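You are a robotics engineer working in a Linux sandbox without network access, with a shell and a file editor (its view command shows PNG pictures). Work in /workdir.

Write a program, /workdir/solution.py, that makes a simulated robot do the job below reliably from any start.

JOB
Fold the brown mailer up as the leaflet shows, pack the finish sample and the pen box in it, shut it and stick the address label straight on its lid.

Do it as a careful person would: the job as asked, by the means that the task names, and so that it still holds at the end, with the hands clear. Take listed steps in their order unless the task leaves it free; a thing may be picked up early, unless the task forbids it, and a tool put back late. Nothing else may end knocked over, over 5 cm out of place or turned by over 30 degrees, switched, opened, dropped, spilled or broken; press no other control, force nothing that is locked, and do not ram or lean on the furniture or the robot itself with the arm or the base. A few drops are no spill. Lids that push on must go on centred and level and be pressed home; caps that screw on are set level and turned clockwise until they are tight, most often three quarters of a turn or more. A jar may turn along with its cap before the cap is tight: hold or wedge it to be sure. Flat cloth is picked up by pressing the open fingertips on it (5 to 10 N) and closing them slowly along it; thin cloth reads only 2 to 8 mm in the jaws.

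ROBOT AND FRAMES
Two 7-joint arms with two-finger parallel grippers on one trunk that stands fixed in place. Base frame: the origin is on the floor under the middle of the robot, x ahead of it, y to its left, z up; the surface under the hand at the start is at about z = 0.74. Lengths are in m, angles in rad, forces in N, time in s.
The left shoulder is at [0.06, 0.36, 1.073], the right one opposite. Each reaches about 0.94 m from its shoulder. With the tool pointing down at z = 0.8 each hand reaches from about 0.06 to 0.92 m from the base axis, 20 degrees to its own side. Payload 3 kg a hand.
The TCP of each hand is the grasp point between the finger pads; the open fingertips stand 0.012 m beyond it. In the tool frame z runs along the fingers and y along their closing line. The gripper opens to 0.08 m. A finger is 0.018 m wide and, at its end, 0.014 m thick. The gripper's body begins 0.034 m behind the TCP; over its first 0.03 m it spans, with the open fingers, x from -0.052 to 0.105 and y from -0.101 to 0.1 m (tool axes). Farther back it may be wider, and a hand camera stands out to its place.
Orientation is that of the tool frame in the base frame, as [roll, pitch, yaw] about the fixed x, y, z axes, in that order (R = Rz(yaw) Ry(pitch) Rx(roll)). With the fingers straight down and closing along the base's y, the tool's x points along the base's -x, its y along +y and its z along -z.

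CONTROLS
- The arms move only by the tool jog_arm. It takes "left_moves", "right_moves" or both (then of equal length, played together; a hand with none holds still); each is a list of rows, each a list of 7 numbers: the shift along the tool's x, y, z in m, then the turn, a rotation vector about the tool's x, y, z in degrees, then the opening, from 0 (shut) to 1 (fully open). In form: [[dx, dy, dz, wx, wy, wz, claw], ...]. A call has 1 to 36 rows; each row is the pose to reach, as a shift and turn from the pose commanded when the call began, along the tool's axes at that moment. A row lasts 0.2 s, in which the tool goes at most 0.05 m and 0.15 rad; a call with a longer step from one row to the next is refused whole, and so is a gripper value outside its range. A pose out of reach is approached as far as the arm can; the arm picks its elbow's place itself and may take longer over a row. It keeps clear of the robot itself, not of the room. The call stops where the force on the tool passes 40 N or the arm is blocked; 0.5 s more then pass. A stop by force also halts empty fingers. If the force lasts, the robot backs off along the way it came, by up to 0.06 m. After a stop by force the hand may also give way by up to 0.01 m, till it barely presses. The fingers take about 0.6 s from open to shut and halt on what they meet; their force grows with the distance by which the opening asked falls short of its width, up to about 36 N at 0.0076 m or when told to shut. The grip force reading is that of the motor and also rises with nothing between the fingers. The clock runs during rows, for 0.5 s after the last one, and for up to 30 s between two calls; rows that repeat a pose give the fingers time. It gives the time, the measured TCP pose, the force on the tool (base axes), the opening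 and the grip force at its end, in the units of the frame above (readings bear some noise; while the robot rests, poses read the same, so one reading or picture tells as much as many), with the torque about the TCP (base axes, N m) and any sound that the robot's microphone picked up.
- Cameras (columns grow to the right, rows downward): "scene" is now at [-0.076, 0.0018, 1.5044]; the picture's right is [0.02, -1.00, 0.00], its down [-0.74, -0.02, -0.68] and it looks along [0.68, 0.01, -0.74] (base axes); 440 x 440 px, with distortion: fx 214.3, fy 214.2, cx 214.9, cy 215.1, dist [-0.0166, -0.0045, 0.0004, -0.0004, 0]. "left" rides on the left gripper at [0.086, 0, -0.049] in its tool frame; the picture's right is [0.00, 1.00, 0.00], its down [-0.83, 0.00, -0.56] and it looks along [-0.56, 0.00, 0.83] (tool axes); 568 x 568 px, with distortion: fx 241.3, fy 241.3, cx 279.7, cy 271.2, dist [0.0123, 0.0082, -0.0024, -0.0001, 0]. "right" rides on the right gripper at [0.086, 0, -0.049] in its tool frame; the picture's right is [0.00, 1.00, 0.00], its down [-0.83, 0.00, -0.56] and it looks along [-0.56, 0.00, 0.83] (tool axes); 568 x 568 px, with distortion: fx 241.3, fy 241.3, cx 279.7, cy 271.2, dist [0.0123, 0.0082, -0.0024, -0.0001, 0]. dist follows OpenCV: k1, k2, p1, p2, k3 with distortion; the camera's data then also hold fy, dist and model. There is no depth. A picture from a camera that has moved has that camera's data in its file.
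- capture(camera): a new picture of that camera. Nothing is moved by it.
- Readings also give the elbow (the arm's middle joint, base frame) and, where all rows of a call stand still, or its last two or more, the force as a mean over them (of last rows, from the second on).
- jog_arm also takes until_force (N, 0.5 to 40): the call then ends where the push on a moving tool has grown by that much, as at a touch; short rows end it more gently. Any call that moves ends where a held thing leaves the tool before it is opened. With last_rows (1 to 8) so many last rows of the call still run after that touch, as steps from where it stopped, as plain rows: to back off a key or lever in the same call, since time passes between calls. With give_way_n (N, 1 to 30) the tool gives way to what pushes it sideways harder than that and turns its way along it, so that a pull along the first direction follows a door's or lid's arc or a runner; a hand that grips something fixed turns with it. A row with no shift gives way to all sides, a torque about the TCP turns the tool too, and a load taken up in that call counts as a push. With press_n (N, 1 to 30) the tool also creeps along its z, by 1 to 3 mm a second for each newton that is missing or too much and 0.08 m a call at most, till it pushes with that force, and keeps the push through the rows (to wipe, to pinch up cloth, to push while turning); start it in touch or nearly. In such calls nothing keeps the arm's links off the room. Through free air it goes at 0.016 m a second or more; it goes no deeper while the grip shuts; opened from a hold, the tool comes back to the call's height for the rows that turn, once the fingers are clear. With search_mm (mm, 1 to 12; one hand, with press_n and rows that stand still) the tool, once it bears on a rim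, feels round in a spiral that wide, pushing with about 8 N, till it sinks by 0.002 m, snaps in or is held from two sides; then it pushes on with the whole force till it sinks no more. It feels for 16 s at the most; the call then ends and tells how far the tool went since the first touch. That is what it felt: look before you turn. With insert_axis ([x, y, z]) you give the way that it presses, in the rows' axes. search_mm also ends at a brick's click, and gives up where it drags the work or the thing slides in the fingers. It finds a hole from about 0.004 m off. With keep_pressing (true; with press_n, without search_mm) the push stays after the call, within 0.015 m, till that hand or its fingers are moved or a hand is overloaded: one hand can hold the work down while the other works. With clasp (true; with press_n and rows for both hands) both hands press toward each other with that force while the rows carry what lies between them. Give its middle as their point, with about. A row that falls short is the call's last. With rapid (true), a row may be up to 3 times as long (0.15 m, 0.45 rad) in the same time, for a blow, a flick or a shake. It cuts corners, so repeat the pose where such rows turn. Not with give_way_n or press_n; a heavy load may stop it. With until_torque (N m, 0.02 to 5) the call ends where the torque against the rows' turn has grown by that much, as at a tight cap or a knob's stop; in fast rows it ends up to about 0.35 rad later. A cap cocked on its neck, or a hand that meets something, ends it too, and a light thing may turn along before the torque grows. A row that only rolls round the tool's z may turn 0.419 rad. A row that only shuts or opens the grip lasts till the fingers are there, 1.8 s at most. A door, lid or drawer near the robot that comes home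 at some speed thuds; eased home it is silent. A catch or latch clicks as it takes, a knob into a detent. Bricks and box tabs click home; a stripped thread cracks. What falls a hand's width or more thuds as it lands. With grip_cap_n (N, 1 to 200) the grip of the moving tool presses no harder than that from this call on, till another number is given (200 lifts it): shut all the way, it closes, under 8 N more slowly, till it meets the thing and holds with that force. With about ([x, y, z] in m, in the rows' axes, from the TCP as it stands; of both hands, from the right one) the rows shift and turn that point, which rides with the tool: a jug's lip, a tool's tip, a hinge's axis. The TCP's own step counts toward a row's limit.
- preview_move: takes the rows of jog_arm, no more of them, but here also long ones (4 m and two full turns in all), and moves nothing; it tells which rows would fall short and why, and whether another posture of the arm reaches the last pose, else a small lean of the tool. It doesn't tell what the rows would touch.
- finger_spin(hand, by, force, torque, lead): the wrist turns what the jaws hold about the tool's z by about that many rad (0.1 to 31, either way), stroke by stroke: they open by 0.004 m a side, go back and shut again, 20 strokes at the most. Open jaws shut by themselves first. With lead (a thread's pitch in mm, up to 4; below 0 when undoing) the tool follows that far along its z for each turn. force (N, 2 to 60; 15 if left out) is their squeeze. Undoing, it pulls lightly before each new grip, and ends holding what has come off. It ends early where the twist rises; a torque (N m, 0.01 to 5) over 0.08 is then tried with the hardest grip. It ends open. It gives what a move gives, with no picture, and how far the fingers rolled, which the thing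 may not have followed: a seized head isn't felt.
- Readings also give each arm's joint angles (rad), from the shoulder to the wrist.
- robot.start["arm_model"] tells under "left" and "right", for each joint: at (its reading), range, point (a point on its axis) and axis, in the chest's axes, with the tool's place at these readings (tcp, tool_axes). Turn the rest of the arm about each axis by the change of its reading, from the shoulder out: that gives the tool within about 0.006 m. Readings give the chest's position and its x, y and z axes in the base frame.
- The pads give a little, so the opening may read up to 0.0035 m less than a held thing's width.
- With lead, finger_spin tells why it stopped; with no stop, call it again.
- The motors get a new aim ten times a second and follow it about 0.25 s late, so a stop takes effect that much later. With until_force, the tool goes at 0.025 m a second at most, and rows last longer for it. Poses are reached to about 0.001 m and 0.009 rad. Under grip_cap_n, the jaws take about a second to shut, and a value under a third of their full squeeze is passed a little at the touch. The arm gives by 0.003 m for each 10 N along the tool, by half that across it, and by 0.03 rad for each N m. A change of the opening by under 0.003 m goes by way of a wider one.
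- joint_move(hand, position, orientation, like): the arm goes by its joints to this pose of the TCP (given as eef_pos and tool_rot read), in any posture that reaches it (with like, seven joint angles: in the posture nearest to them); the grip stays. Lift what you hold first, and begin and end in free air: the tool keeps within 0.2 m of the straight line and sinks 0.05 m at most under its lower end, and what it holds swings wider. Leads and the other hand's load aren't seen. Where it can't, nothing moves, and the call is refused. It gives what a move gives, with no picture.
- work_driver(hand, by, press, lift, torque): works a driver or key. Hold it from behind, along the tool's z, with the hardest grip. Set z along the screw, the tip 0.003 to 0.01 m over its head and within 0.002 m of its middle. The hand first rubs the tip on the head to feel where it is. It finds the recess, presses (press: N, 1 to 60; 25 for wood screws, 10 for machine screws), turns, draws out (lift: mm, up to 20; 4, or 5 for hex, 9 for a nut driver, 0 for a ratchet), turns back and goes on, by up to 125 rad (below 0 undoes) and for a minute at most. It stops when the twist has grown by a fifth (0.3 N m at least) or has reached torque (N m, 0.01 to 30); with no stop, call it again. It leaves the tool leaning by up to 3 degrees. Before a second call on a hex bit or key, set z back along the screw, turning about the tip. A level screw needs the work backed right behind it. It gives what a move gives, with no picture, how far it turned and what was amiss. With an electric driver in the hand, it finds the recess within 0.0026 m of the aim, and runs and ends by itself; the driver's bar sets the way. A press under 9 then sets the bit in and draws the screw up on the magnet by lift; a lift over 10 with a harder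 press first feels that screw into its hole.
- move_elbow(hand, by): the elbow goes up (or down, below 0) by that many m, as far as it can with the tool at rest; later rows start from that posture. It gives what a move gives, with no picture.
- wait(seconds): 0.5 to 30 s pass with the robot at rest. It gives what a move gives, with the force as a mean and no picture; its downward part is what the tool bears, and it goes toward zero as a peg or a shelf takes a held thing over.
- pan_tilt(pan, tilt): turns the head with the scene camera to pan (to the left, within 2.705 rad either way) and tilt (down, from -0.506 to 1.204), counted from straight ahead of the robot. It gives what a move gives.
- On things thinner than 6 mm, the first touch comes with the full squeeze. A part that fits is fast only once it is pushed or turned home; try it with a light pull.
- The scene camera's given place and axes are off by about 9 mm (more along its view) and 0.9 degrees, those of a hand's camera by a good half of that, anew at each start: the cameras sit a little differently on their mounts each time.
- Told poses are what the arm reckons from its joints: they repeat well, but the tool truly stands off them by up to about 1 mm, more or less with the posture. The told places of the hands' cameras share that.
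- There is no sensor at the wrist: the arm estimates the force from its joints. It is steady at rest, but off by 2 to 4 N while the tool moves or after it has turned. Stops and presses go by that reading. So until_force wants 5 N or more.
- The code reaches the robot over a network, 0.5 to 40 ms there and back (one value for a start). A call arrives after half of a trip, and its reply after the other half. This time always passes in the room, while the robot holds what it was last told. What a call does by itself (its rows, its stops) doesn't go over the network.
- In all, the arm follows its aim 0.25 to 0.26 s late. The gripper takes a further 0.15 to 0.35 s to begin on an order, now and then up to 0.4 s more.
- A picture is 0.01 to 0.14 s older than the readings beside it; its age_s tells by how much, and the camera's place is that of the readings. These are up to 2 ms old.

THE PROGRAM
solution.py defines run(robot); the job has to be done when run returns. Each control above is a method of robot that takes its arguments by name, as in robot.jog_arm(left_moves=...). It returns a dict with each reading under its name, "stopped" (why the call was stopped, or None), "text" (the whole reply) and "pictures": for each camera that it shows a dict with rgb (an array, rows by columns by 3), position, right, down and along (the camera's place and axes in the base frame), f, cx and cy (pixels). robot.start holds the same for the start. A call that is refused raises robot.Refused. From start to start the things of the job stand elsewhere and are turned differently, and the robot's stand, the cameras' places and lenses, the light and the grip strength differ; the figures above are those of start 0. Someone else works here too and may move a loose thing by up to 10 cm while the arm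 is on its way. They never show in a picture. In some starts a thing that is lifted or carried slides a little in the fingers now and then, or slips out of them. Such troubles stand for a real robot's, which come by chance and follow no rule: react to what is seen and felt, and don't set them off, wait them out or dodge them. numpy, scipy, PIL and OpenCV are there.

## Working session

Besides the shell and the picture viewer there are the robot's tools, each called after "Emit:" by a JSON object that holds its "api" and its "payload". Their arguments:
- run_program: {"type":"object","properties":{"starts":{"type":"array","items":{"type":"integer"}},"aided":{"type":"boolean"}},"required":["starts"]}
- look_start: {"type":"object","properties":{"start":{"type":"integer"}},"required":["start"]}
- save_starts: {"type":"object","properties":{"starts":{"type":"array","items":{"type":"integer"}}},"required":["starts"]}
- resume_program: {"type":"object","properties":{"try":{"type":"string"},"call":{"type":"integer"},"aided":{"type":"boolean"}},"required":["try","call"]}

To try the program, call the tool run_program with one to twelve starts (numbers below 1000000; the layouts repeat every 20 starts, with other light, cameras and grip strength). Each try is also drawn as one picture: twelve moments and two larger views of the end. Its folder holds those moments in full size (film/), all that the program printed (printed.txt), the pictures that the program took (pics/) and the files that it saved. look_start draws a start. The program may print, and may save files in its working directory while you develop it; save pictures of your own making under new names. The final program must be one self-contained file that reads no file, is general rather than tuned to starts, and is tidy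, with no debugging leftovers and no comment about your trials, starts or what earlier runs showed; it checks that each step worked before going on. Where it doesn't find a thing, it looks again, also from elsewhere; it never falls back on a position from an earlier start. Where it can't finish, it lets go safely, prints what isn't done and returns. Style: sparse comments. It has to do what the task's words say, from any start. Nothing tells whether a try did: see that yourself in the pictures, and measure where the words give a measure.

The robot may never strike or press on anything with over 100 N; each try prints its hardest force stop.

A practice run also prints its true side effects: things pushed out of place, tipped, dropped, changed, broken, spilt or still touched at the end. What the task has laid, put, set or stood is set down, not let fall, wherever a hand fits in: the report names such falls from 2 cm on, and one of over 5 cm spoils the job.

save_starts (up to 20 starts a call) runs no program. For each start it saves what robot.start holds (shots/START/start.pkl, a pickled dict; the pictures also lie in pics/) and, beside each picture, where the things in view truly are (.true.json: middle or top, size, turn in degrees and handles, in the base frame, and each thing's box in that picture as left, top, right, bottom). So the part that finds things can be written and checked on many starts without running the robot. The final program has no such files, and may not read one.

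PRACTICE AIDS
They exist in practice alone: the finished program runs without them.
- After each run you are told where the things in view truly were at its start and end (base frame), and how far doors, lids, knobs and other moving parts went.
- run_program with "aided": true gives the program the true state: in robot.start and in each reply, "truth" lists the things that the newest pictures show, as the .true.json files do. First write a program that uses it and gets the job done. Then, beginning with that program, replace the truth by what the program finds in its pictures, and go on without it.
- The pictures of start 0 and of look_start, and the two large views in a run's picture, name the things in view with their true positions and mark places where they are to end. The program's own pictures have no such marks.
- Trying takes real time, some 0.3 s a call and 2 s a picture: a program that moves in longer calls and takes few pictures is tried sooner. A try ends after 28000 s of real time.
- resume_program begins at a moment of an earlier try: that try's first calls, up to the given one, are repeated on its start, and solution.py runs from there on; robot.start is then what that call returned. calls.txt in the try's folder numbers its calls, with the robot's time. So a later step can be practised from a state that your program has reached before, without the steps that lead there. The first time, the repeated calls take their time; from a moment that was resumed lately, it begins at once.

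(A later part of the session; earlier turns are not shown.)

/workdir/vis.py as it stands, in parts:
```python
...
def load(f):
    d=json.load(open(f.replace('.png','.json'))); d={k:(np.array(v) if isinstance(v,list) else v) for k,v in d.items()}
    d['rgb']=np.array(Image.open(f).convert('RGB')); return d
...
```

```bash
cd /workdir && cat dev/e2.py && cat kin.py && cat t1.py && cat mont.py vis.py tr.py
```

```text
def run(robot):
    A=Arms(robot); F=tframe(A)
    def ang(n): return {short(t['name']):t.get('now') for t in A.r['truth']}.get(n)
    if F.o[0]>0.5:
        VL=axes([0,0,-1],[1,0,0])
        A.move({'left':F.pose([-40,0,100],axes([0,0,-1],[0,-1,0]),60),'right':Pose([0.4,-0.25,0.95],DOWN,0.08)},v=0.24,w=0.74)
        A.look('right')
        VL=axes([0,0,-1],[0,-1,0])
        A.move({'left':F.pose([-40,0,8],VL,60)})
        A.move({'left':F.pose([-40,0,-3],VL,60)},v=0.015); show(A,'down',F)
        VX=axes([0,0,-1],[1,0,0])
        A.move({'right':[F.pose([207,20,60],VX,0),F.pose([207,20,10],VX,0)]})
        for z in (0,-3,-6,-10,-15,10):
            A.move({'right':F.pose([207,20,z],VX,0)},v=0.02); show(A,z,F)
        return
    VL=rot('y',-15)*axes([0,0,-1],[-1,0,0]); VX=axes([0,0,-1],[1,0,0])
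    for name,hx,L,y,yl,tops in (('RLW',72,50,173,160,((30,0),(60,0),(90,0),(90,0),(90,5),(90,25),(0,0),(110,10),(110,0),(176,5))),):
        A.move({'left':F.pose([-55,yl,100],VL,30),'right':F.pose([80,y-20,100],VX,40)},v=0.24,w=0.74)
        A.look('right')
        A.move({'left':F.pose([-55,yl,10],VL,30)})
        A.move({'left':F.pose([-55,yl,-3],VL,30)},v=0.015); show(A,'down',F)
        def P(a,extra=0):
            c,s=cs(a); r=np.interp(a,[0,40,80],[L-3.5,L-3.5,L-9])+extra*(a<50)
            return F.pose([hx+r*c+1.5*s,y,1.5+r*s-1.5*c],rot('y',np.interp(a,[0,10,30],[0,0,15]))*VX,0,(-9,0,12))
        A.move({'right':[P(0,8).up(0.05),P(0,8).up(0.005)]})
        now=0
        for top,hold in tops:
            if top==0:
                A.move({'right':[F.pose([150,y,70],VX),F.pose([90,y,70],VX),F.pose([90,y,45],VX),F.pose([110,y,20],VX),F.pose([115,y,6],VX)]},v=0.1)
                a=ang(name); A.move({'right':[F.pose([115,y,50],VX),F.pose([150,y,50],VX)]}); now=ang(name); print('flat',a,now)
                A.move({'right':P(0,8).up(0.005)})
                continue
            if now<30: A.move({'right':[P(0,8),P(0)]},v=0.015); show(A,'push',F); a0=0
            else: a0=now-10
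            A.move({'right':[P(a) for a in np.linspace(a0,top,int((top-a0)/8)+1)]},v=0.05)
            a=ang(name); f=np.round(F.R.inv().apply(A.force('right')),1)
            if hold: A.r=robot.wait(seconds=hold)
            f2=np.round(F.R.inv().apply(A.force('right')),1)
            A.move({'right':[P(a,10) for a in np.linspace(top,top*0.3,int(top/20)+1)]},v=0.1)
            now=ang(name)
            print(name,top,hold,a,f,f2,now)
import pickle,numpy as np,mujoco,cv2
from scipy.spatial.transform import Rotation as Rot
from scipy.spatial import ConvexHull
S=pickle.load(open('/workdir/shots/0/start.pkl','rb')); AM=S['arm_model']; CH=np.array([0,0,1.073])
def rv(a,t):
    K=np.array([[0,-a[2],a[1]],[a[2],0,-a[0]],[-a[1],a[0],0]]); return np.eye(3)+np.sin(t)*K+(1-np.cos(t))*K@K
class Arm:
    def __init__(s,h):
        m=AM[h]; s.h=h; s.at=np.array(m['at']); s.rng=np.array(m['range']); s.pt=np.array(m['point'])+CH
        s.ax=np.array(m['axis']); s.ax/=np.linalg.norm(s.ax,axis=1)[:,None]; s.tcp=np.array(m['tcp'])+CH; s.R=Rot.from_matrix(np.array(m['tool_axes']).T).as_matrix()
    def fk(s,q):
        R=np.eye(3);t=np.zeros(3);P=[];A=[]
        for i in range(7):
            P.append(R@s.pt[i]+t);A.append(R@s.ax[i]); Q=rv(s.ax[i],q[i]-s.at[i]); t=t+R@(s.pt[i]-Q@s.pt[i]); R=R@Q
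        return R@s.tcp+t,R@s.R,np.array(P),np.array(A)
    def ik(s,p,R,q,it=25,null=0.03):
        q=q.copy(); mid=s.rng.mean(1); half=(s.rng[:,1]-s.rng[:,0])/2
        for k in range(it):
            t,Q,P,A=s.fk(q); e=np.r_[p-t,0.3*Rot.from_matrix(R@Q.T).as_rotvec()]
            if k>2 and np.linalg.norm(e)<1e-4: break
            J=np.vstack([np.cross(A,t-P).T,0.3*A.T]); w=np.ones(7)
            for _ in range(2):
                Jw=J*w; Ji=Jw.T@np.linalg.inv(Jw@Jw.T+1e-4*np.eye(6)); d=Ji@e
                if k<2: d+=w*((np.eye(7)-Ji@Jw)@(-null*3*((q-mid)/half)**5))
                w=((q+d>=s.rng[:,0])&(q+d<=s.rng[:,1]))*w
            q=np.clip(q+d*min(1,0.3/max(abs(d).max(),1e-9)),*s.rng.T)
        return q,np.linalg.norm(e)
ARM={h:Arm(h) for h in('left','right')}
def box(x,y,z): return np.array([[a,b,c] for a in x for b in y for c in z],float)
def cyl(r,z,n=12): return np.array([[r*np.cos(a),r*np.sin(a),c] for a in np.arange(n)*2*np.pi/n for c in z])
cam=box((-12,12),(-12,12),(-22,2))@np.array([[-.83,0,-.56],[0,1,0],[-.56,0,.83]])+[83,0,-51]
HAND={'body':np.vstack([box((-17,17),(-92,92),[-34]),box((-20,20),(-101,101),[-46]),box((-26,26),(-101,101),[-85]),box((-31,31),(-40,40),[-90]),box((-22,22),(-97,97),[-108])]),
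 'sbox':box((-52,-29),(-16,16),(-85,-41)),'cam':cam,'stalk':np.vstack([box([28],(-5,5),(-98,-86)),box([82],(-5,5),(-78,-66))]),
 'l7':cyl(44,(-100,-160)),'pilot':box((-22,22),(-90,90),(-145,-108)),'l6':cyl(50,(-155,-262))}
FING={'tip':box((-8.8,8.8),(0,13.8),(-6,12)),'fin':np.vstack([box((-9,9),(8,14),[-6]),box((-10.5,10.5),(10,26),(-24,-35))])}
def mir(p): return [(-x,y) for x,y in p]
ear=[(80,54),(123,54),(127,57),(127,93),(102,107.5),(80,109)]
wing=[(72,114),(79,114.5),(92,122),(104,133),(114,146),(122.5,158),(122.5,187),(72,205)]
def rc(a,b,c,d): return [(a,c),(b,c),(b,d),(a,d)]
PAN={'B':(None,rc(-83,83,-51.5,51.5),None,None),'FW':('B',rc(-80,80,-110,-51.5),(0,-51.5),(-1,0)),'BW':('B',rc(-80,80,51.5,110.7),(0,51.5),(1,0)),
 'L':('BW',rc(-72,72,110.7,210.2),(0,110.7),(1,0)),'TF':('L',[(-68,210.2),(68,210.2),(68,244),(62,257),(49,263),(-49,263),(-62,257),(-68,244)],(0,210.2),(1,0))}
for n,s in(('R',1),('L',-1)):
    f=(lambda p:p) if s>0 else mir
    PAN[n+'LW']=('L',f(wing),(72*s,0),(0,-s)); PAN[n+'BE']=('BW',f(ear),(80*s,0),(0,-s)); PAN[n+'FE']=('FW',f([(x,-y) for x,y in ear]),(80*s,0),(0,-s))
    PAN[n+'OW']=('B',f(rc(83.2,142.3,-53,53)),(83.2*s,0),(0,-s)); PAN[n+'WT']=(n+'OW',f(rc(142.3,149.1,-49,49)),(142.3*s,0),(0,-s))
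    PAN[n+'IW']=(n+'WT',f([(149.1,-49),(206,-46),(206,46),(149.1,49)]),(149.1*s,0),(0,-s))
def panels(ang):
    T={}
    for n,(par,poly,pv,ax) in PAN.items():
        if par is None: T[n]=(np.eye(3),np.zeros(3)); continue
        R,t=T[par]; Q=rv([*ax,0],np.radians(ang.get(n,0))); p=np.array([*pv,1.5])/1000; T[n]=(R@Q,t+R@(p-Q@p))
    return T
V={n:np.array([[x,y,z] for x,y in v[1] for z in(0,3)])/1000 for n,v in PAN.items()}
def sph(r): return np.vstack([cyl(r,[0],8),cyl(r*.7,[-.7*r,.7*r],8),[[0,0,r],[0,0,-r]]])
for h in 'lr':
    for n,v in HAND.items(): V[h+'.'+n]=v/1000
    for n,v in FING.items(): V[h+'.'+n+'+']=v/1000; V[h+'.'+n+'-']=v*[1,-1,1]/1000
    V[h+'.j6']=cyl(52,(-75,75))/1000; V[h+'.fore']=np.vstack([sph(60)+[0,0,60],sph(60)+[0,0,380]])/1000
V['table']=box((0.0,1.0),(-.7,.7),(.70,.74)); V['feeder']=box((-.06,.06),(-.059,.059),(0,.075))
V['leaflet']=np.vstack([box((-.21,.21),(-.096,.096),[0]),box((-.21,.21),[0.0],[.265])])
xml='<mujoco><asset>'+''.join(f'<mesh name="{n}" vertex="{" ".join(map(str,v.ravel()))}"/>' for n,v in V.items())+'</asset><worldbody>'+''.join(f'<body name="{n}" mocap="true"><geom name="{n}" type="mesh" mesh="{n}"/></body>' for n in V)+'</worldbody></mujoco>'
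M=mujoco.MjModel.from_xml_string(xml); D=mujoco.MjData(M); ID={n:i for i,n in enumerate(V)}
HULL={n:ConvexHull(v) for n,v in V.items()}
def scene(F,ang,hands,q=None,extra={}):
    T={'table':(np.eye(3),np.zeros(3))}; FR=F.R.as_matrix()
    for n,(R,t) in panels(ang).items(): T[n]=(FR@R,FR@t+F.o)
    for n,(x,y,yaw) in extra.items(): T[n]=(rv([0,0,1],np.radians(yaw)),np.array([x,y,.74]))
    for h,P in hands.items():
        R=P.R.as_matrix()
        for n in HAND: T[h[0]+'.'+n]=(R,P.p)
        for n in FING:
            T[h[0]+'.'+n+'+']=(R,P.p+R[:,1]*P.g/2); T[h[0]+'.'+n+'-']=(R,P.p-R[:,1]*P.g/2)
        if q and h in q:
            _,_,J,A=ARM[h].fk(q[h])
            al=lambda z:Rot.align_vectors([z],[[0,0,1]])[0].as_matrix()
            T[h[0]+'.j6']=(al(A[5]),J[5]); T[h[0]+'.fore']=(al(J[3]-J[5]),J[5])
    return T
def gaps(T,lim=0.012):
    for n,(R,t) in T.items():
        D.mocap_pos[ID[n]]=t; mujoco.mju_mat2Quat(D.mocap_quat[ID[n]],np.ascontiguousarray(R).ravel())
    mujoco.mj_kinematics(M,D); out={}
    for a in T:
        if a[1:2]!='.': continue
        for b in T:
            if b[:2]==a[:2] or (a[0]=='r' and b[:2]=='l.'): continue
            L=lim*(2.5 if b[1:2]=='.' else 1); i,j=ID[a],ID[b]
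            if np.linalg.norm(D.geom_xpos[i]-D.geom_xpos[j])>M.geom_rbound[i]+M.geom_rbound[j]+L: continue
            d=mujoco.mj_geomDistance(M,D,i,j,L,None)
            if d<L-1e-6: out[a,b]=d*1000
    return out
def draw(T,c,az,el,scale=1000,size=400):
    d=-np.array([np.cos(np.radians(az))*np.cos(np.radians(el)),np.sin(np.radians(az))*np.cos(np.radians(el)),np.sin(np.radians(el))])
    r=np.array([-np.sin(np.radians(az)),np.cos(np.radians(az)),0]); B=np.array([r,np.cross(d,r),d])
    im=np.full((size,size,3),255,np.uint8); Z=np.full((size,size),1e9); Y,X=np.mgrid[:size,:size]
    for n,(R,t) in T.items():
        col=np.array({'l.':(120,160,255),'r.':(130,220,130),'ta':(200,200,200),'fe':(70,70,90),'le':(240,240,220)}.get(n[:2],(230,170,90)))
        P=(V[n]@R.T+t-c)@B.T*scale+[size/2,size/2,0]
        for f,e in zip(HULL[n].simplices,HULL[n].equations):
            N=B@R@e[:3]
            if N[2]>-1e-3: continue
            lo=np.clip(P[f,:2].min(0).astype(int)-1,0,size); hi=np.clip(P[f,:2].max(0).astype(int)+2,0,size)
            if (hi<=lo).any(): continue
            sl=np.s_[lo[1]:hi[1],lo[0]:hi[0]]; m=np.zeros((hi-lo)[::-1],np.uint8); cv2.fillConvexPoly(m,np.round((P[f,:2]-lo)*16).astype(np.int32),1,8,4)
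            z=np.clip(P[f[0],2]-(N[0]*(X[sl]-P[f[0],0])+N[1]*(Y[sl]-P[f[0],1]))/N[2],P[f,2].min(),P[f,2].max()); k=(m>0)&(z<Z[sl])
            Z[sl][k]=z[k]; im[sl][k]=col*(0.62+0.38*N@[-.4,-.6,-.69])
    return im
exec(open('dev/base.py').read());exec(open('dev/aid.py').read())
from kin import *
def track(h,poses,q=None):
    q=ARM[h].at.copy() if q is None else q; t,R,_,_=ARM[h].fk(q); last=Pose(t,Rot.from_matrix(R))
    for tag,P in poses:
        for k in range(10):
            X=last.toward(P,(k+1)/10); q,e=ARM[h].ik(X.p,X.R.as_matrix(),q)
        last=P; print(h,tag,np.round(q,2),'ERR %.3f'%e if e>1e-3 else '')
    return q
F=Frame(0.43,0.12,-90)
for h,s in(('right',1),('left',-1)):
    P=[('v',F.pose([0,263,0],axes([0,0,-1],[s,0,0])))]
    for a in(55,90,120,150):
        c,n=cs(a); P.append((a,F.pose([0,51.5+175*c,175*n],axes([0,-c,-n],[s,0,0]))))
    track(h,P)
    c,n=cs(20)
    track(h,[('a',F.pose([s*200,0,150],axes([-s*c,0,-n],[0,-1,0])))]+[((x,y),F.pose([s*x,y,38],axes([-s*c,0,-n],[0,0,1]))) for x,y in((115,66),(60,0),(115,-66))])
import sys,glob
from PIL import Image,ImageDraw
def mont(f,cols=3,size=568,out='pics/a.png'):
    rows=(len(f)+cols-1)//cols
    W=Image.new('RGB',(size*cols,size*rows))
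    for i,x in enumerate(f):
        im=Image.open(x)
        if 'scene' not in x and '/pics/' in x: im=im.rotate(180)
        im=im.resize((size,size),Image.LANCZOS); ImageDraw.Draw(im).text((4,4),x.split('/')[-1],fill=(255,255,0))
        W.paste(im,((i%cols)*size,(i//cols)*size))
    W.save(out)
if __name__=='__main__':
    f=sorted(glob.glob(f'runs/{sys.argv[1]}*/pics/*.png')); f=[x for x in f if '/000_' not in x]
    print(len(f))
    if len(sys.argv)>2: f=eval('f[%s]'%sys.argv[2])
    mont(f,int(sys.argv[3]) if len(sys.argv)>3 else 3,int(sys.argv[4]) if len(sys.argv)>4 else 568, sys.argv[5] if len(sys.argv)>5 else 'pics/a.png')
import json,numpy as np,cv2
from PIL import Image
def load(f):
    d=json.load(open(f.replace('.png','.json'))); d={k:(np.array(v) if isinstance(v,list) else v) for k,v in d.items()}
    d['rgb']=np.array(Image.open(f).convert('RGB')); return d
def project(c,P):
    P=np.asarray(P,float); q=(P-c['position'])@np.array([c['right'],c['down'],c['along']]).T
    z=np.maximum(q[...,2],1e-4); x=q[...,0]/z; y=q[...,1]/z
    k1,k2,p1,p2,k3=c['dist']; r=np.minimum(x*x+y*y,4); s=1+k1*r+k2*r*r+k3*r**3
    return np.stack([c['f']*(x*s+2*p1*x*y+p2*(r+2*x*x))+c['cx'],c['fy']*(y*s+p1*(r+2*y*y)+2*p2*x*y)+c['cy']],-1)
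def rect(c,o,ex,ey,xr,yr,s,grid=10):
    X,Y=np.meshgrid(np.arange(xr[0],xr[1],1/s),np.arange(yr[1],yr[0],-1/s))
    P=np.array(o)+X[...,None]*np.array(ex)/1000+Y[...,None]*np.array(ey)/1000
    uv=project(c,P).astype(np.float32); im=cv2.remap(c['rgb'],uv[...,0],uv[...,1],cv2.INTER_CUBIC)
    if grid:
        o=im.copy()
        for x in range(xr[0],xr[1]):
            if x%grid==0:
                u=int((x-xr[0])*s); o[:,u]=(255,0,0) if x%(5*grid)==0 else (0,0,255)
                if x%(2*grid)==0: cv2.putText(im,str(x),(u-10,12),0,0.4,(255,255,0))
        for y in range(yr[0]+1,yr[1]):
            if y%grid==0:
                v=int((yr[1]-y)*s); o[v]=(255,0,0) if y%(5*grid)==0 else (0,0,255)
                if y%(2*grid)==0: cv2.putText(im,str(y),(0,v+4),0,0.4,(255,255,0))
        im=cv2.addWeighted(im,0.75,o,0.25,0)
    return im
import json,pickle,numpy as np
def truth(i):
    T={}
    for c in ('scene','left','right'):
        for t in json.load(open(f'shots/{i}/pics/000_{c}.true.json'))['things']:
            T.setdefault(t['name'],t)
    return T
if __name__=='__main__':
    names=set()
    for i in range(20):
        T=truth(i); names|=set(T)
        d=pickle.load(open(f'shots/{i}/start.pkl','rb'))
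        print(i,d['chest position'],d['left_eef_pos'],d['right_eef_pos'],d['left_tool_rot'],d['head pan, tilt'])
        for n in ('brown mailer','finish sample','pen box','address label','label feeder'):
            if n in T: print('   ',n,T[n]['centre'],T[n]['size'],T[n]['yaw'])
        for n in T:
            if 'mailer' not in n and n not in ('finish sample','pen box','address label','label feeder'): print('   ',T[n])
    print(names)
```

View /workdir/start0/pics/000_scene.png

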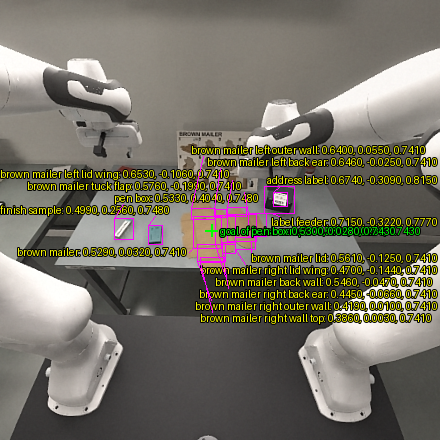

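```bash
cd /workdir && ls pics runs/002_start0/pics runs/003_start0/pics runs/004_start0/pics | head -100; python tr.py | grep -v "red\|tin\|leaflet" | head -130 | cut -c1-150
```

```text
pics:
a.png
all_scene.png
b.png

runs/002_start0/pics:
000_left.json
000_left.png
000_right.json
000_right.png
000_scene.json
000_scene.png
003_right.json
003_right.png
006_right.json
006_right.png
008_right.json
008_right.png
010_right.json
010_right.png
012_right.json
012_right.png
014_right.json
014_right.png
017_right.json
017_right.png
019_right.json
019_right.png
021_right.json
021_right.png
023_right.json
023_right.png
025_right.json
025_right.png
028_right.json
028_right.png
030_right.json
030_right.png
032_right.json
032_right.png

runs/003_start0/pics:
000_left.json
000_left.png
000_right.json
000_right.png
000_scene.json
000_scene.png
005_right.json
005_right.png
007_right.json
007_right.png
009_right.json
009_right.png
011_right.json
011_right.png
014_right.json
014_right.png
016_right.json
016_right.png
018_right.json
018_right.png
022_right.json
022_right.png
024_right.json
024_right.png
026_right.json
026_right.png
028_right.json
028_right.png
032_right.json
032_right.png
036_right.json
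036_right.png

runs/004_start0/pics:
000_left.json
000_left.png
000_right.json
000_right.png
000_scene.json
000_scene.png
005_right.json
005_right.png
007_right.json
007_right.png
010_right.json
010_right.png
013_right.json
013_right.png
016_scene.json
016_scene.png
034_scene.json
034_scene.png
0 [0.0001, -0.0, 1.0732] [0.5978, 0.3507, 1.085] [0.5444, -0.1817, 1.0045] [-3.142, 0.0, -3.141] [0.021, 0.827]
    brown mailer [0.529, 0.032, 0.741] [0.166, 0.103, 0.003] -169.0
    finish sample [0.499, 0.256, 0.748] [0.09, 0.054, 0.017] -172.0
    pen box [0.533, 0.404, 0.748] [0.11, 0.026, 0.017] 164.0
    address label [0.674, -0.309, 0.815] [0.06, 0.08, 0.0] -107.0
    label feeder [0.715, -0.322, 0.777] [0.12, 0.118, 0.075] -107.0
1 [0.0, 0.0001, 1.073] [0.5677, 0.1951, 0.9806] [0.5318, -0.2326, 1.0412] [3.141, 0.0, 3.141] [-0.073, 0.969]
    brown mailer [0.505, -0.067, 0.741] [0.166, 0.103, 0.003] -94.0
    finish sample [0.551, 0.23, 0.748] [0.09, 0.054, 0.017] -93.0
    pen box [0.737, 0.15, 0.748] [0.11, 0.026, 0.017] 17.0
    address label [0.598, -0.364, 0.815] [0.06, 0.08, 0.0] -58.0
    label feeder [0.635, -0.341, 0.777] [0.12, 0.118, 0.075] -58.0
2 [-0.0001, 0.0, 1.073] [0.5645, 0.0355, 1.0247] [0.3841, -0.3445, 1.0068] [-3.142, 0.0, -3.14] [-0.269, 1.056]
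    brown mailer [0.436, -0.181, 0.741] [0.166, 0.103, 0.003] -116.0
    finish sample [0.485, 0.192, 0.748] [0.09, 0.054, 0.017] -87.0
    pen box [0.6, 0.127, 0.748] [0.11, 0.026, 0.017] -115.0
    address label [0.422, -0.505, 0.815] [0.06, 0.08, 0.0] -90.0
    label feeder [0.465, -0.505, 0.777] [0.12, 0.118, 0.075] -90.0
3 [0.0001, 0.0001, 1.073] [0.4662, 0.2478, 1.0708] [0.5265, -0.1092, 1.0617] [3.14, 0.0, 3.141] [0.023, 0.923]
    brown mailer [0.578, 0.047, 0.741] [0.166, 0.103, 0.003] 73.0
    finish sample [0.655, 0.292, 0.748] [0.09, 0.054, 0.017] -96.0
    pen box [0.418, 0.286, 0.748] [0.11, 0.026, 0.017] -141.0
    address label [0.437, -0.31, 0.815] [0.06, 0.08, 0.0] -84.0
    label feeder [0.479, -0.305, 0.777] [0.12, 0.118, 0.075] -84.0
4 [-0.0, 0.0001, 1.073] [0.4979, 0.3791, 1.0537] [0.484, -0.0338, 1.0418] [-3.142, 0.0, -3.142] [0.084, 0.864]
    brown mailer [0.389, 0.091, 0.741] [0.166, 0.103, 0.003] -73.0
    finish sample [0.409, 0.392, 0.748] [0.09, 0.054, 0.017] -152.0
    pen box [0.626, 0.314, 0.748] [0.11, 0.026, 0.017] 13.0
    address label [0.594, -0.272, 0.815] [0.06, 0.08, 0.0] -68.0
5 [-0.0001, 0.0, 1.073] [0.6294, 0.3039, 1.0851] [0.5338, -0.1289, 0.9829] [3.141, 0.0, 3.14] [0.007, 0.937]
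    brown mailer [0.467, 0.005, 0.741] [0.166, 0.103, 0.003] -131.0
    finish sample [0.711, 0.247, 0.748] [0.09, 0.054, 0.017] -138.0
    pen box [0.493, 0.294, 0.748] [0.11, 0.026, 0.017] 133.0
    address label [0.371, -0.357, 0.815] [0.06, 0.08, 0.0] -89.0
6 [0.0001, 0.0, 1.0729] [0.6367, 0.1269, 1.0691] [0.4262, -0.3685, 1.043] [-3.141, 0.0, -3.14] [-0.183, 0.997]
    brown mailer [0.382, -0.158, 0.741] [0.166, 0.103, 0.003] -93.0
    finish sample [0.531, 0.253, 0.748] [0.09, 0.054, 0.017] -62.0
    pen box [0.521, 0.059, 0.748] [0.11, 0.026, 0.017] -102.0
    address label [0.568, -0.471, 0.815] [0.06, 0.08, 0.0] -55.0
    label feeder [0.604, -0.446, 0.777] [0.12, 0.118, 0.075] -55.0
7 [0.0001, 0.0001, 1.0732] [0.5377, 0.1429, 0.9978] [0.5702, -0.3117, 1.0359] [-3.141, 0.0, -3.142] [-0.093, 0.935]
    brown mailer [0.432, -0.128, 0.741] [0.166, 0.103, 0.003] -109.0
    finish sample [0.466, 0.269, 0.748] [0.09, 0.054, 0.017] -96.0
    pen box [0.683, 0.149, 0.748] [0.11, 0.026, 0.017] 141.0
    address label [0.609, -0.352, 0.815] [0.06, 0.08, 0.0] -118.0
    label feeder [0.647, -0.373, 0.777] [0.12, 0.118, 0.075] -118.0
8 [-0.0001, -0.0, 1.0729] [0.4301, 0.2924, 1.0292] [0.4785, -0.0794, 1.0329] [3.141, 0.0, 3.141] [-0.014, 1.014]
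    brown mailer [0.437, 0.114, 0.741] [0.166, 0.103, 0.003] -88.0
    finish sample [0.316, 0.323, 0.748] [0.09, 0.054, 0.017] -167.0
    pen box [0.512, 0.422, 0.748] [0.11, 0.026, 0.017] 5.0
    address label [0.455, -0.362, 0.815] [0.06, 0.08, 0.0] -57.0
9 [-0.0001, -0.0, 1.0729] [0.5393, 0.3789, 1.0313] [0.4055, -0.0633, 1.0664] [3.142, 0.0, -3.142] [0.031, 0.939]
    brown mailer [0.397, 0.09, 0.741] [0.166, 0.103, 0.003] -114.0
    finish sample [0.615, 0.373, 0.748] [0.09, 0.054, 0.017] -55.0
    pen box [0.607, 0.212, 0.748] [0.11, 0.026, 0.017] 121.0
    address label [0.404, -0.33, 0.815] [0.06, 0.08, 0.0] -65.0
10 [-0.0, 0.0, 1.073] [0.6312, 0.2359, 1.0651] [0.5231, -0.1881, 0.9972] [-3.141, 0.0, -3.142] [-0.112, 0.925]
    brown mailer [0.44, -0.015, 0.741] [0.166, 0.103, 0.003] -151.0
    finish sample [0.387, 0.272, 0.748] [0.09, 0.054, 0.017] 35.0
    pen box [0.57, 0.247, 0.748] [0.11, 0.026, 0.017] 92.0
    address label [0.471, -0.465, 0.815] [0.06, 0.08, 0.0] -63.0
    label feeder [0.509, -0.445, 0.777] [0.12, 0.118, 0.075] -63.0
11 [-0.0, -0.0001, 1.0731] [0.466, 0.2826, 1.052] [0.6302, -0.1926, 1.0663] [-3.141, 0.0, -3.142] [0.059, 0.852]
    brown mailer [0.557, 0.035, 0.741] [0.166, 0.103, 0.003] 114.0
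    finish sample [0.468, 0.354, 0.748] [0.09, 0.054, 0.017] -18.0
    pen box [0.67, 0.307, 0.748] [0.11, 0.026, 0.017] 99.0
    address label [0.379, -0.281, 0.815] [0.06, 0.08, 0.0] -82.0
    label feeder [0.422, -0.276, 0.777] [0.12, 0.118, 0.075] -82.0
12 [-0.0001, -0.0, 1.0729] [0.4758, 0.199, 1.059] [0.5021, -0.1749, 1.0515] [-3.142, 0.0, -3.141] [-0.075, 0.997]
    brown mailer [0.501, -0.041, 0.741] [0.166, 0.103, 0.003] -118.0
    finish sample [0.344, 0.233, 0.748] [0.09, 0.054, 0.017] -120.0
    pen box [0.528, 0.238, 0.748] [0.11, 0.026, 0.017] 122.0
    address label [0.547, -0.362, 0.815] [0.06, 0.08, 0.0] -56.0
    label feeder [0.583, -0.338, 0.777] [0.12, 0.118, 0.075] -56.0
13 [-0.0, -0.0, 1.073] [0.5999, 0.2529, 1.0827] [0.5537, -0.1517, 0.9872] [-3.141, 0.0, 3.141] [-0.024, 1.082]
    brown mailer [0.499, -0.042, 0.741] [0.166, 0.103, 0.003] 70.0
    finish sample [0.448, 0.384, 0.748] [0.09, 0.054, 0.017] -58.0
    pen box [0.436, 0.179, 0.748] [0.11, 0.026, 0.017] 136.0
    address label [0.538, -0.315, 0.815] [0.06, 0.08, 0.0] -120.0
    label feeder [0.576, -0.336, 0.777] [0.12, 0.118, 0.075] -120.0
14 [-0.0, 0.0001, 1.073] [0.5541, 0.399, 0.9927] [0.5133, -0.1368, 1.0431] [3.141, 0.0, -3.142] [0.129, 0.731]
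    brown mailer [0.419, 0.04, 0.741] [0.166, 0.103, 0.003] -69.0
    finish sample [0.464, 0.452, 0.748] [0.09, 0.054, 0.017] 156.0
    pen box [0.58, 0.296, 0.748] [0.11, 0.026, 0.017] 154.0
    address label [0.475, -0.264, 0.815] [0.06, 0.08, 0.0] -70.0
    label feeder [0.515, -0.249, 0.777] [0.12, 0.118, 0.075] -70.0
15 [0.0001, -0.0, 1.0731] [0.4824, 0.1854, 1.0593] [0.5222, -0.1579, 1.0047] [-3.14, 0.0, -3.138] [-0.065, 0.939]
    brown mailer [0.503, 0.001, 0.741] [0.166, 0.103, 0.003] 60.0
    finish sample [0.521, 0.348, 0.748] [0.09, 0.054, 0.017] 60.0
    pen box [0.739, 0.063, 0.748] [0.11, 0.026, 0.017] -72.0
    address label [0.499, -0.349, 0.815] [0.06, 0.08, 0.0] -97.0
    label feeder [0.541, -0.354, 0.777] [0.12, 0.118, 0.075] -97.0
16 [-0.0, 0.0, 1.0729] [0.5209, 0.4541, 0.992] [0.6347, -0.0487, 1.0592] [-3.142, 0.0, 3.142] [0.038, 0.942]
    brown mailer [0.455, 0.114, 0.741] [0.166, 0.103, 0.003] -66.0
    finish sample [0.369, 0.372, 0.748] [0.09, 0.054, 0.017] 56.0
    pen box [0.522, 0.359, 0.748] [0.11, 0.026, 0.017] -124.0
    address label [0.426, -0.245, 0.815] [0.06, 0.08, 0.0] -100.0
17 [0.0, -0.0, 1.0729] [0.4994, 0.2196, 1.0669] [0.5139, -0.2901, 1.077] [-3.141, -0.001, -3.14] [-0.035, 0.935]
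    brown mailer [0.432, -0.067, 0.741] [0.166, 0.103, 0.003] -110.0
    finish sample [0.648, 0.194, 0.748] [0.09, 0.054, 0.017] -149.0
    pen box [0.446, 0.314, 0.748] [0.11, 0.026, 0.017] -149.0
    address label [0.458, -0.386, 0.815] [0.06, 0.08, 0.0] -75.0
    label feeder [0.499, -0.375, 0.777] [0.12, 0.118, 0.075] -75.0
18 [-0.0, -0.0002, 1.073] [0.5828, 0.3191, 1.075] [0.5407, -0.0952, 1.0269] [-3.14, 0.002, -3.14] [-0.026, 0.904]
    brown mailer [0.514, 0.048, 0.741] [0.166, 0.103, 0.003] -153.0
    finish sample [0.417, 0.247, 0.748] [0.09, 0.054, 0.017] 64.0
    pen box [0.627, 0.404, 0.748] [0.11, 0.026, 0.017] 110.0
    address label [0.467, -0.316, 0.815] [0.06, 0.08, 0.0] -78.0
    label feeder [0.509, -0.307, 0.777] [0.12, 0.118, 0.075] -78.0
19 [0.0, -0.0, 1.073] [0.6134, 0.1275, 0.9975] [0.5956, -0.3087, 1.0785] [3.142, 0.0, -3.14] [-0.134, 1.007]
    brown mailer [0.569, -0.123, 0.741] [0.166, 0.103, 0.003] 18.0
    finish sample [0.577, 0.19, 0.748] [0.09, 0.054, 0.017] -26.0
    pen box [0.731, 0.111, 0.748] [0.11, 0.026, 0.017] -107.0
    address label [0.599, -0.408, 0.815] [0.06, 0.08, 0.0] -67.0
    label feeder [0.639, -0.391, 0.777] [0.12, 0.118, 0.075] -67.0
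```

```bash
cd /workdir && python mont.py 002 "0:12" 4 380 pics/a.png; python mont.py 003 "0:15" 5 300 pics/b.png; cat shots/0/pics/000_scene.true.json | python -c "
import json,sys
d=json.load(sys.stdin)
for k,v in d.items():
    if k!='things': print(k,v)
for t in d['things']: print(t)" | cut -c1-420
```

```text
14
13
time_s 0.0
{'name': 'brown mailer', 'centre': [0.529, 0.032, 0.741], 'size': [0.166, 0.103, 0.003], 'yaw': -169.0, 'tilt': 0, 'foot_top_z': [0.74, 0.743], 'box': [193, 216, 221, 248]}
{'name': 'finish sample', 'centre': [0.499, 0.256, 0.748], 'size': [0.09, 0.054, 0.017], 'yaw': -172.0, 'tilt': 0, 'foot_top_z': [0.74, 0.757], 'box': [148, 225, 162, 244]}
{'name': 'brown mailer inside', 'top': [0.53, 0.028, 0.743], 'size': [0.122, 0.076], 'yaw': -169.0}
{'name': 'pen box', 'centre': [0.533, 0.404, 0.748], 'size': [0.11, 0.026, 0.017], 'yaw': 164.0, 'tilt': 0, 'foot_top_z': [0.74, 0.757], 'box': [114, 218, 133, 239]}
{'name': 'address label', 'centre': [0.674, -0.309, 0.815], 'size': [0.06, 0.08, 0.0], 'yaw': -107.0, 'tilt': 0, 'foot_top_z': [0.815, 0.816], 'box': [273, 192, 287, 206]}
{'name': 'brown mailer tuck flap', 'centre': [0.576, -0.199, 0.741], 'handles': [[0.58, -0.217, 0.741]], 'moves': 'turns', 'axis': [-0.98, -0.2, 0.0], 'pivot': [0.571, -0.174, 0.741], 'now': -0.0, 'shut_open': [90.0, 0.0], 'box': [248, 213, 266, 236]}
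{'name': 'brown mailer lid', 'centre': [0.561, -0.125, 0.741], 'moves': 'turns', 'axis': [-0.98, -0.2, 0.0], 'pivot': [0.551, -0.076, 0.741], 'now': -0.0, 'shut_open': [90.0, 0.0], 'box': [227, 214, 256, 241]}
{'name': 'brown mailer right lid wing', 'centre': [0.47, -0.144, 0.741], 'handles': [[0.452, -0.158, 0.741]], 'moves': 'turns', 'axis': [-0.2, 0.98, 0.0], 'pivot': [0.49, -0.138, 0.741], 'now': 0.0, 'shut_open': [90.0, 0.0], 'box': [235, 237, 255, 249]}
{'name': 'brown mailer left lid wing', 'centre': [0.653, -0.106, 0.741], 'handles': [[0.675, -0.112, 0.741]], 'moves': 'turns', 'axis': [0.2, -0.98, 0.0], 'pivot': [0.632, -0.109, 0.741], 'now': 0.0, 'shut_open': [90.0, 0.0], 'box': [227, 207, 246, 216]}
{'name': 'brown mailer back wall', 'centre': [0.546, -0.047, 0.741], 'moves': 'turns', 'axis': [-0.98, -0.2, 0.0], 'pivot': [0.54, -0.018, 0.741], 'now': -0.0, 'shut_open': [90.0, 0.0], 'box': [215, 215, 235, 244]}
{'name': 'brown mailer right back ear', 'centre': [0.445, -0.066, 0.741], 'handles': [[0.427, -0.066, 0.741]], 'moves': 'turns', 'axis': [-0.2, 0.98, 0.0], 'pivot': [0.467, -0.064, 0.741], 'now': 0.0, 'shut_open': [90.0, 0.0], 'box': [222, 242, 235, 253]}
{'name': 'label feeder', 'centre': [0.715, -0.322, 0.777], 'size': [0.12, 0.118, 0.075], 'yaw': -107.0, 'tilt': 0, 'foot_top_z': [0.74, 0.815], 'box': [264, 186, 294, 213]}
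{'name': 'brown mailer left back ear', 'centre': [0.646, -0.025, 0.741], 'handles': [[0.662, -0.018, 0.741]], 'moves': 'turns', 'axis': [0.2, -0.98, 0.0], 'pivot': [0.624, -0.032, 0.741], 'now': 0.0, 'shut_open': [90.0, 0.0], 'box': [214, 209, 226, 217]}
{'name': 'brown mailer right outer wall', 'centre': [0.419, 0.01, 0.741], 'moves': 'turns', 'axis': [-0.2, 0.98, 0.0], 'pivot': [0.448, 0.016, 0.741], 'now': -0.0, 'shut_open': [90.0, 0.0], 'box': [197, 244, 225, 261]}
{'name': 'brown mailer right wall top', 'centre': [0.386, 0.003, 0.741], 'moves': 'turns', 'axis': [-0.2, 0.98, 0.0], 'pivot': [0.39, 0.004, 0.741], 'now': -0.0, 'shut_open': [90.0, 0.0], 'box': [200, 257, 224, 262]}
{'name': 'brown mailer left outer wall', 'centre': [0.64, 0.055, 0.741], 'moves': 'turns', 'axis': [0.2, -0.98, 0.0], 'pivot': [0.611, 0.049, 0.741], 'now': -0.0, 'shut_open': [90.0, 0.0], 'box': [191, 208, 215, 219]}
```

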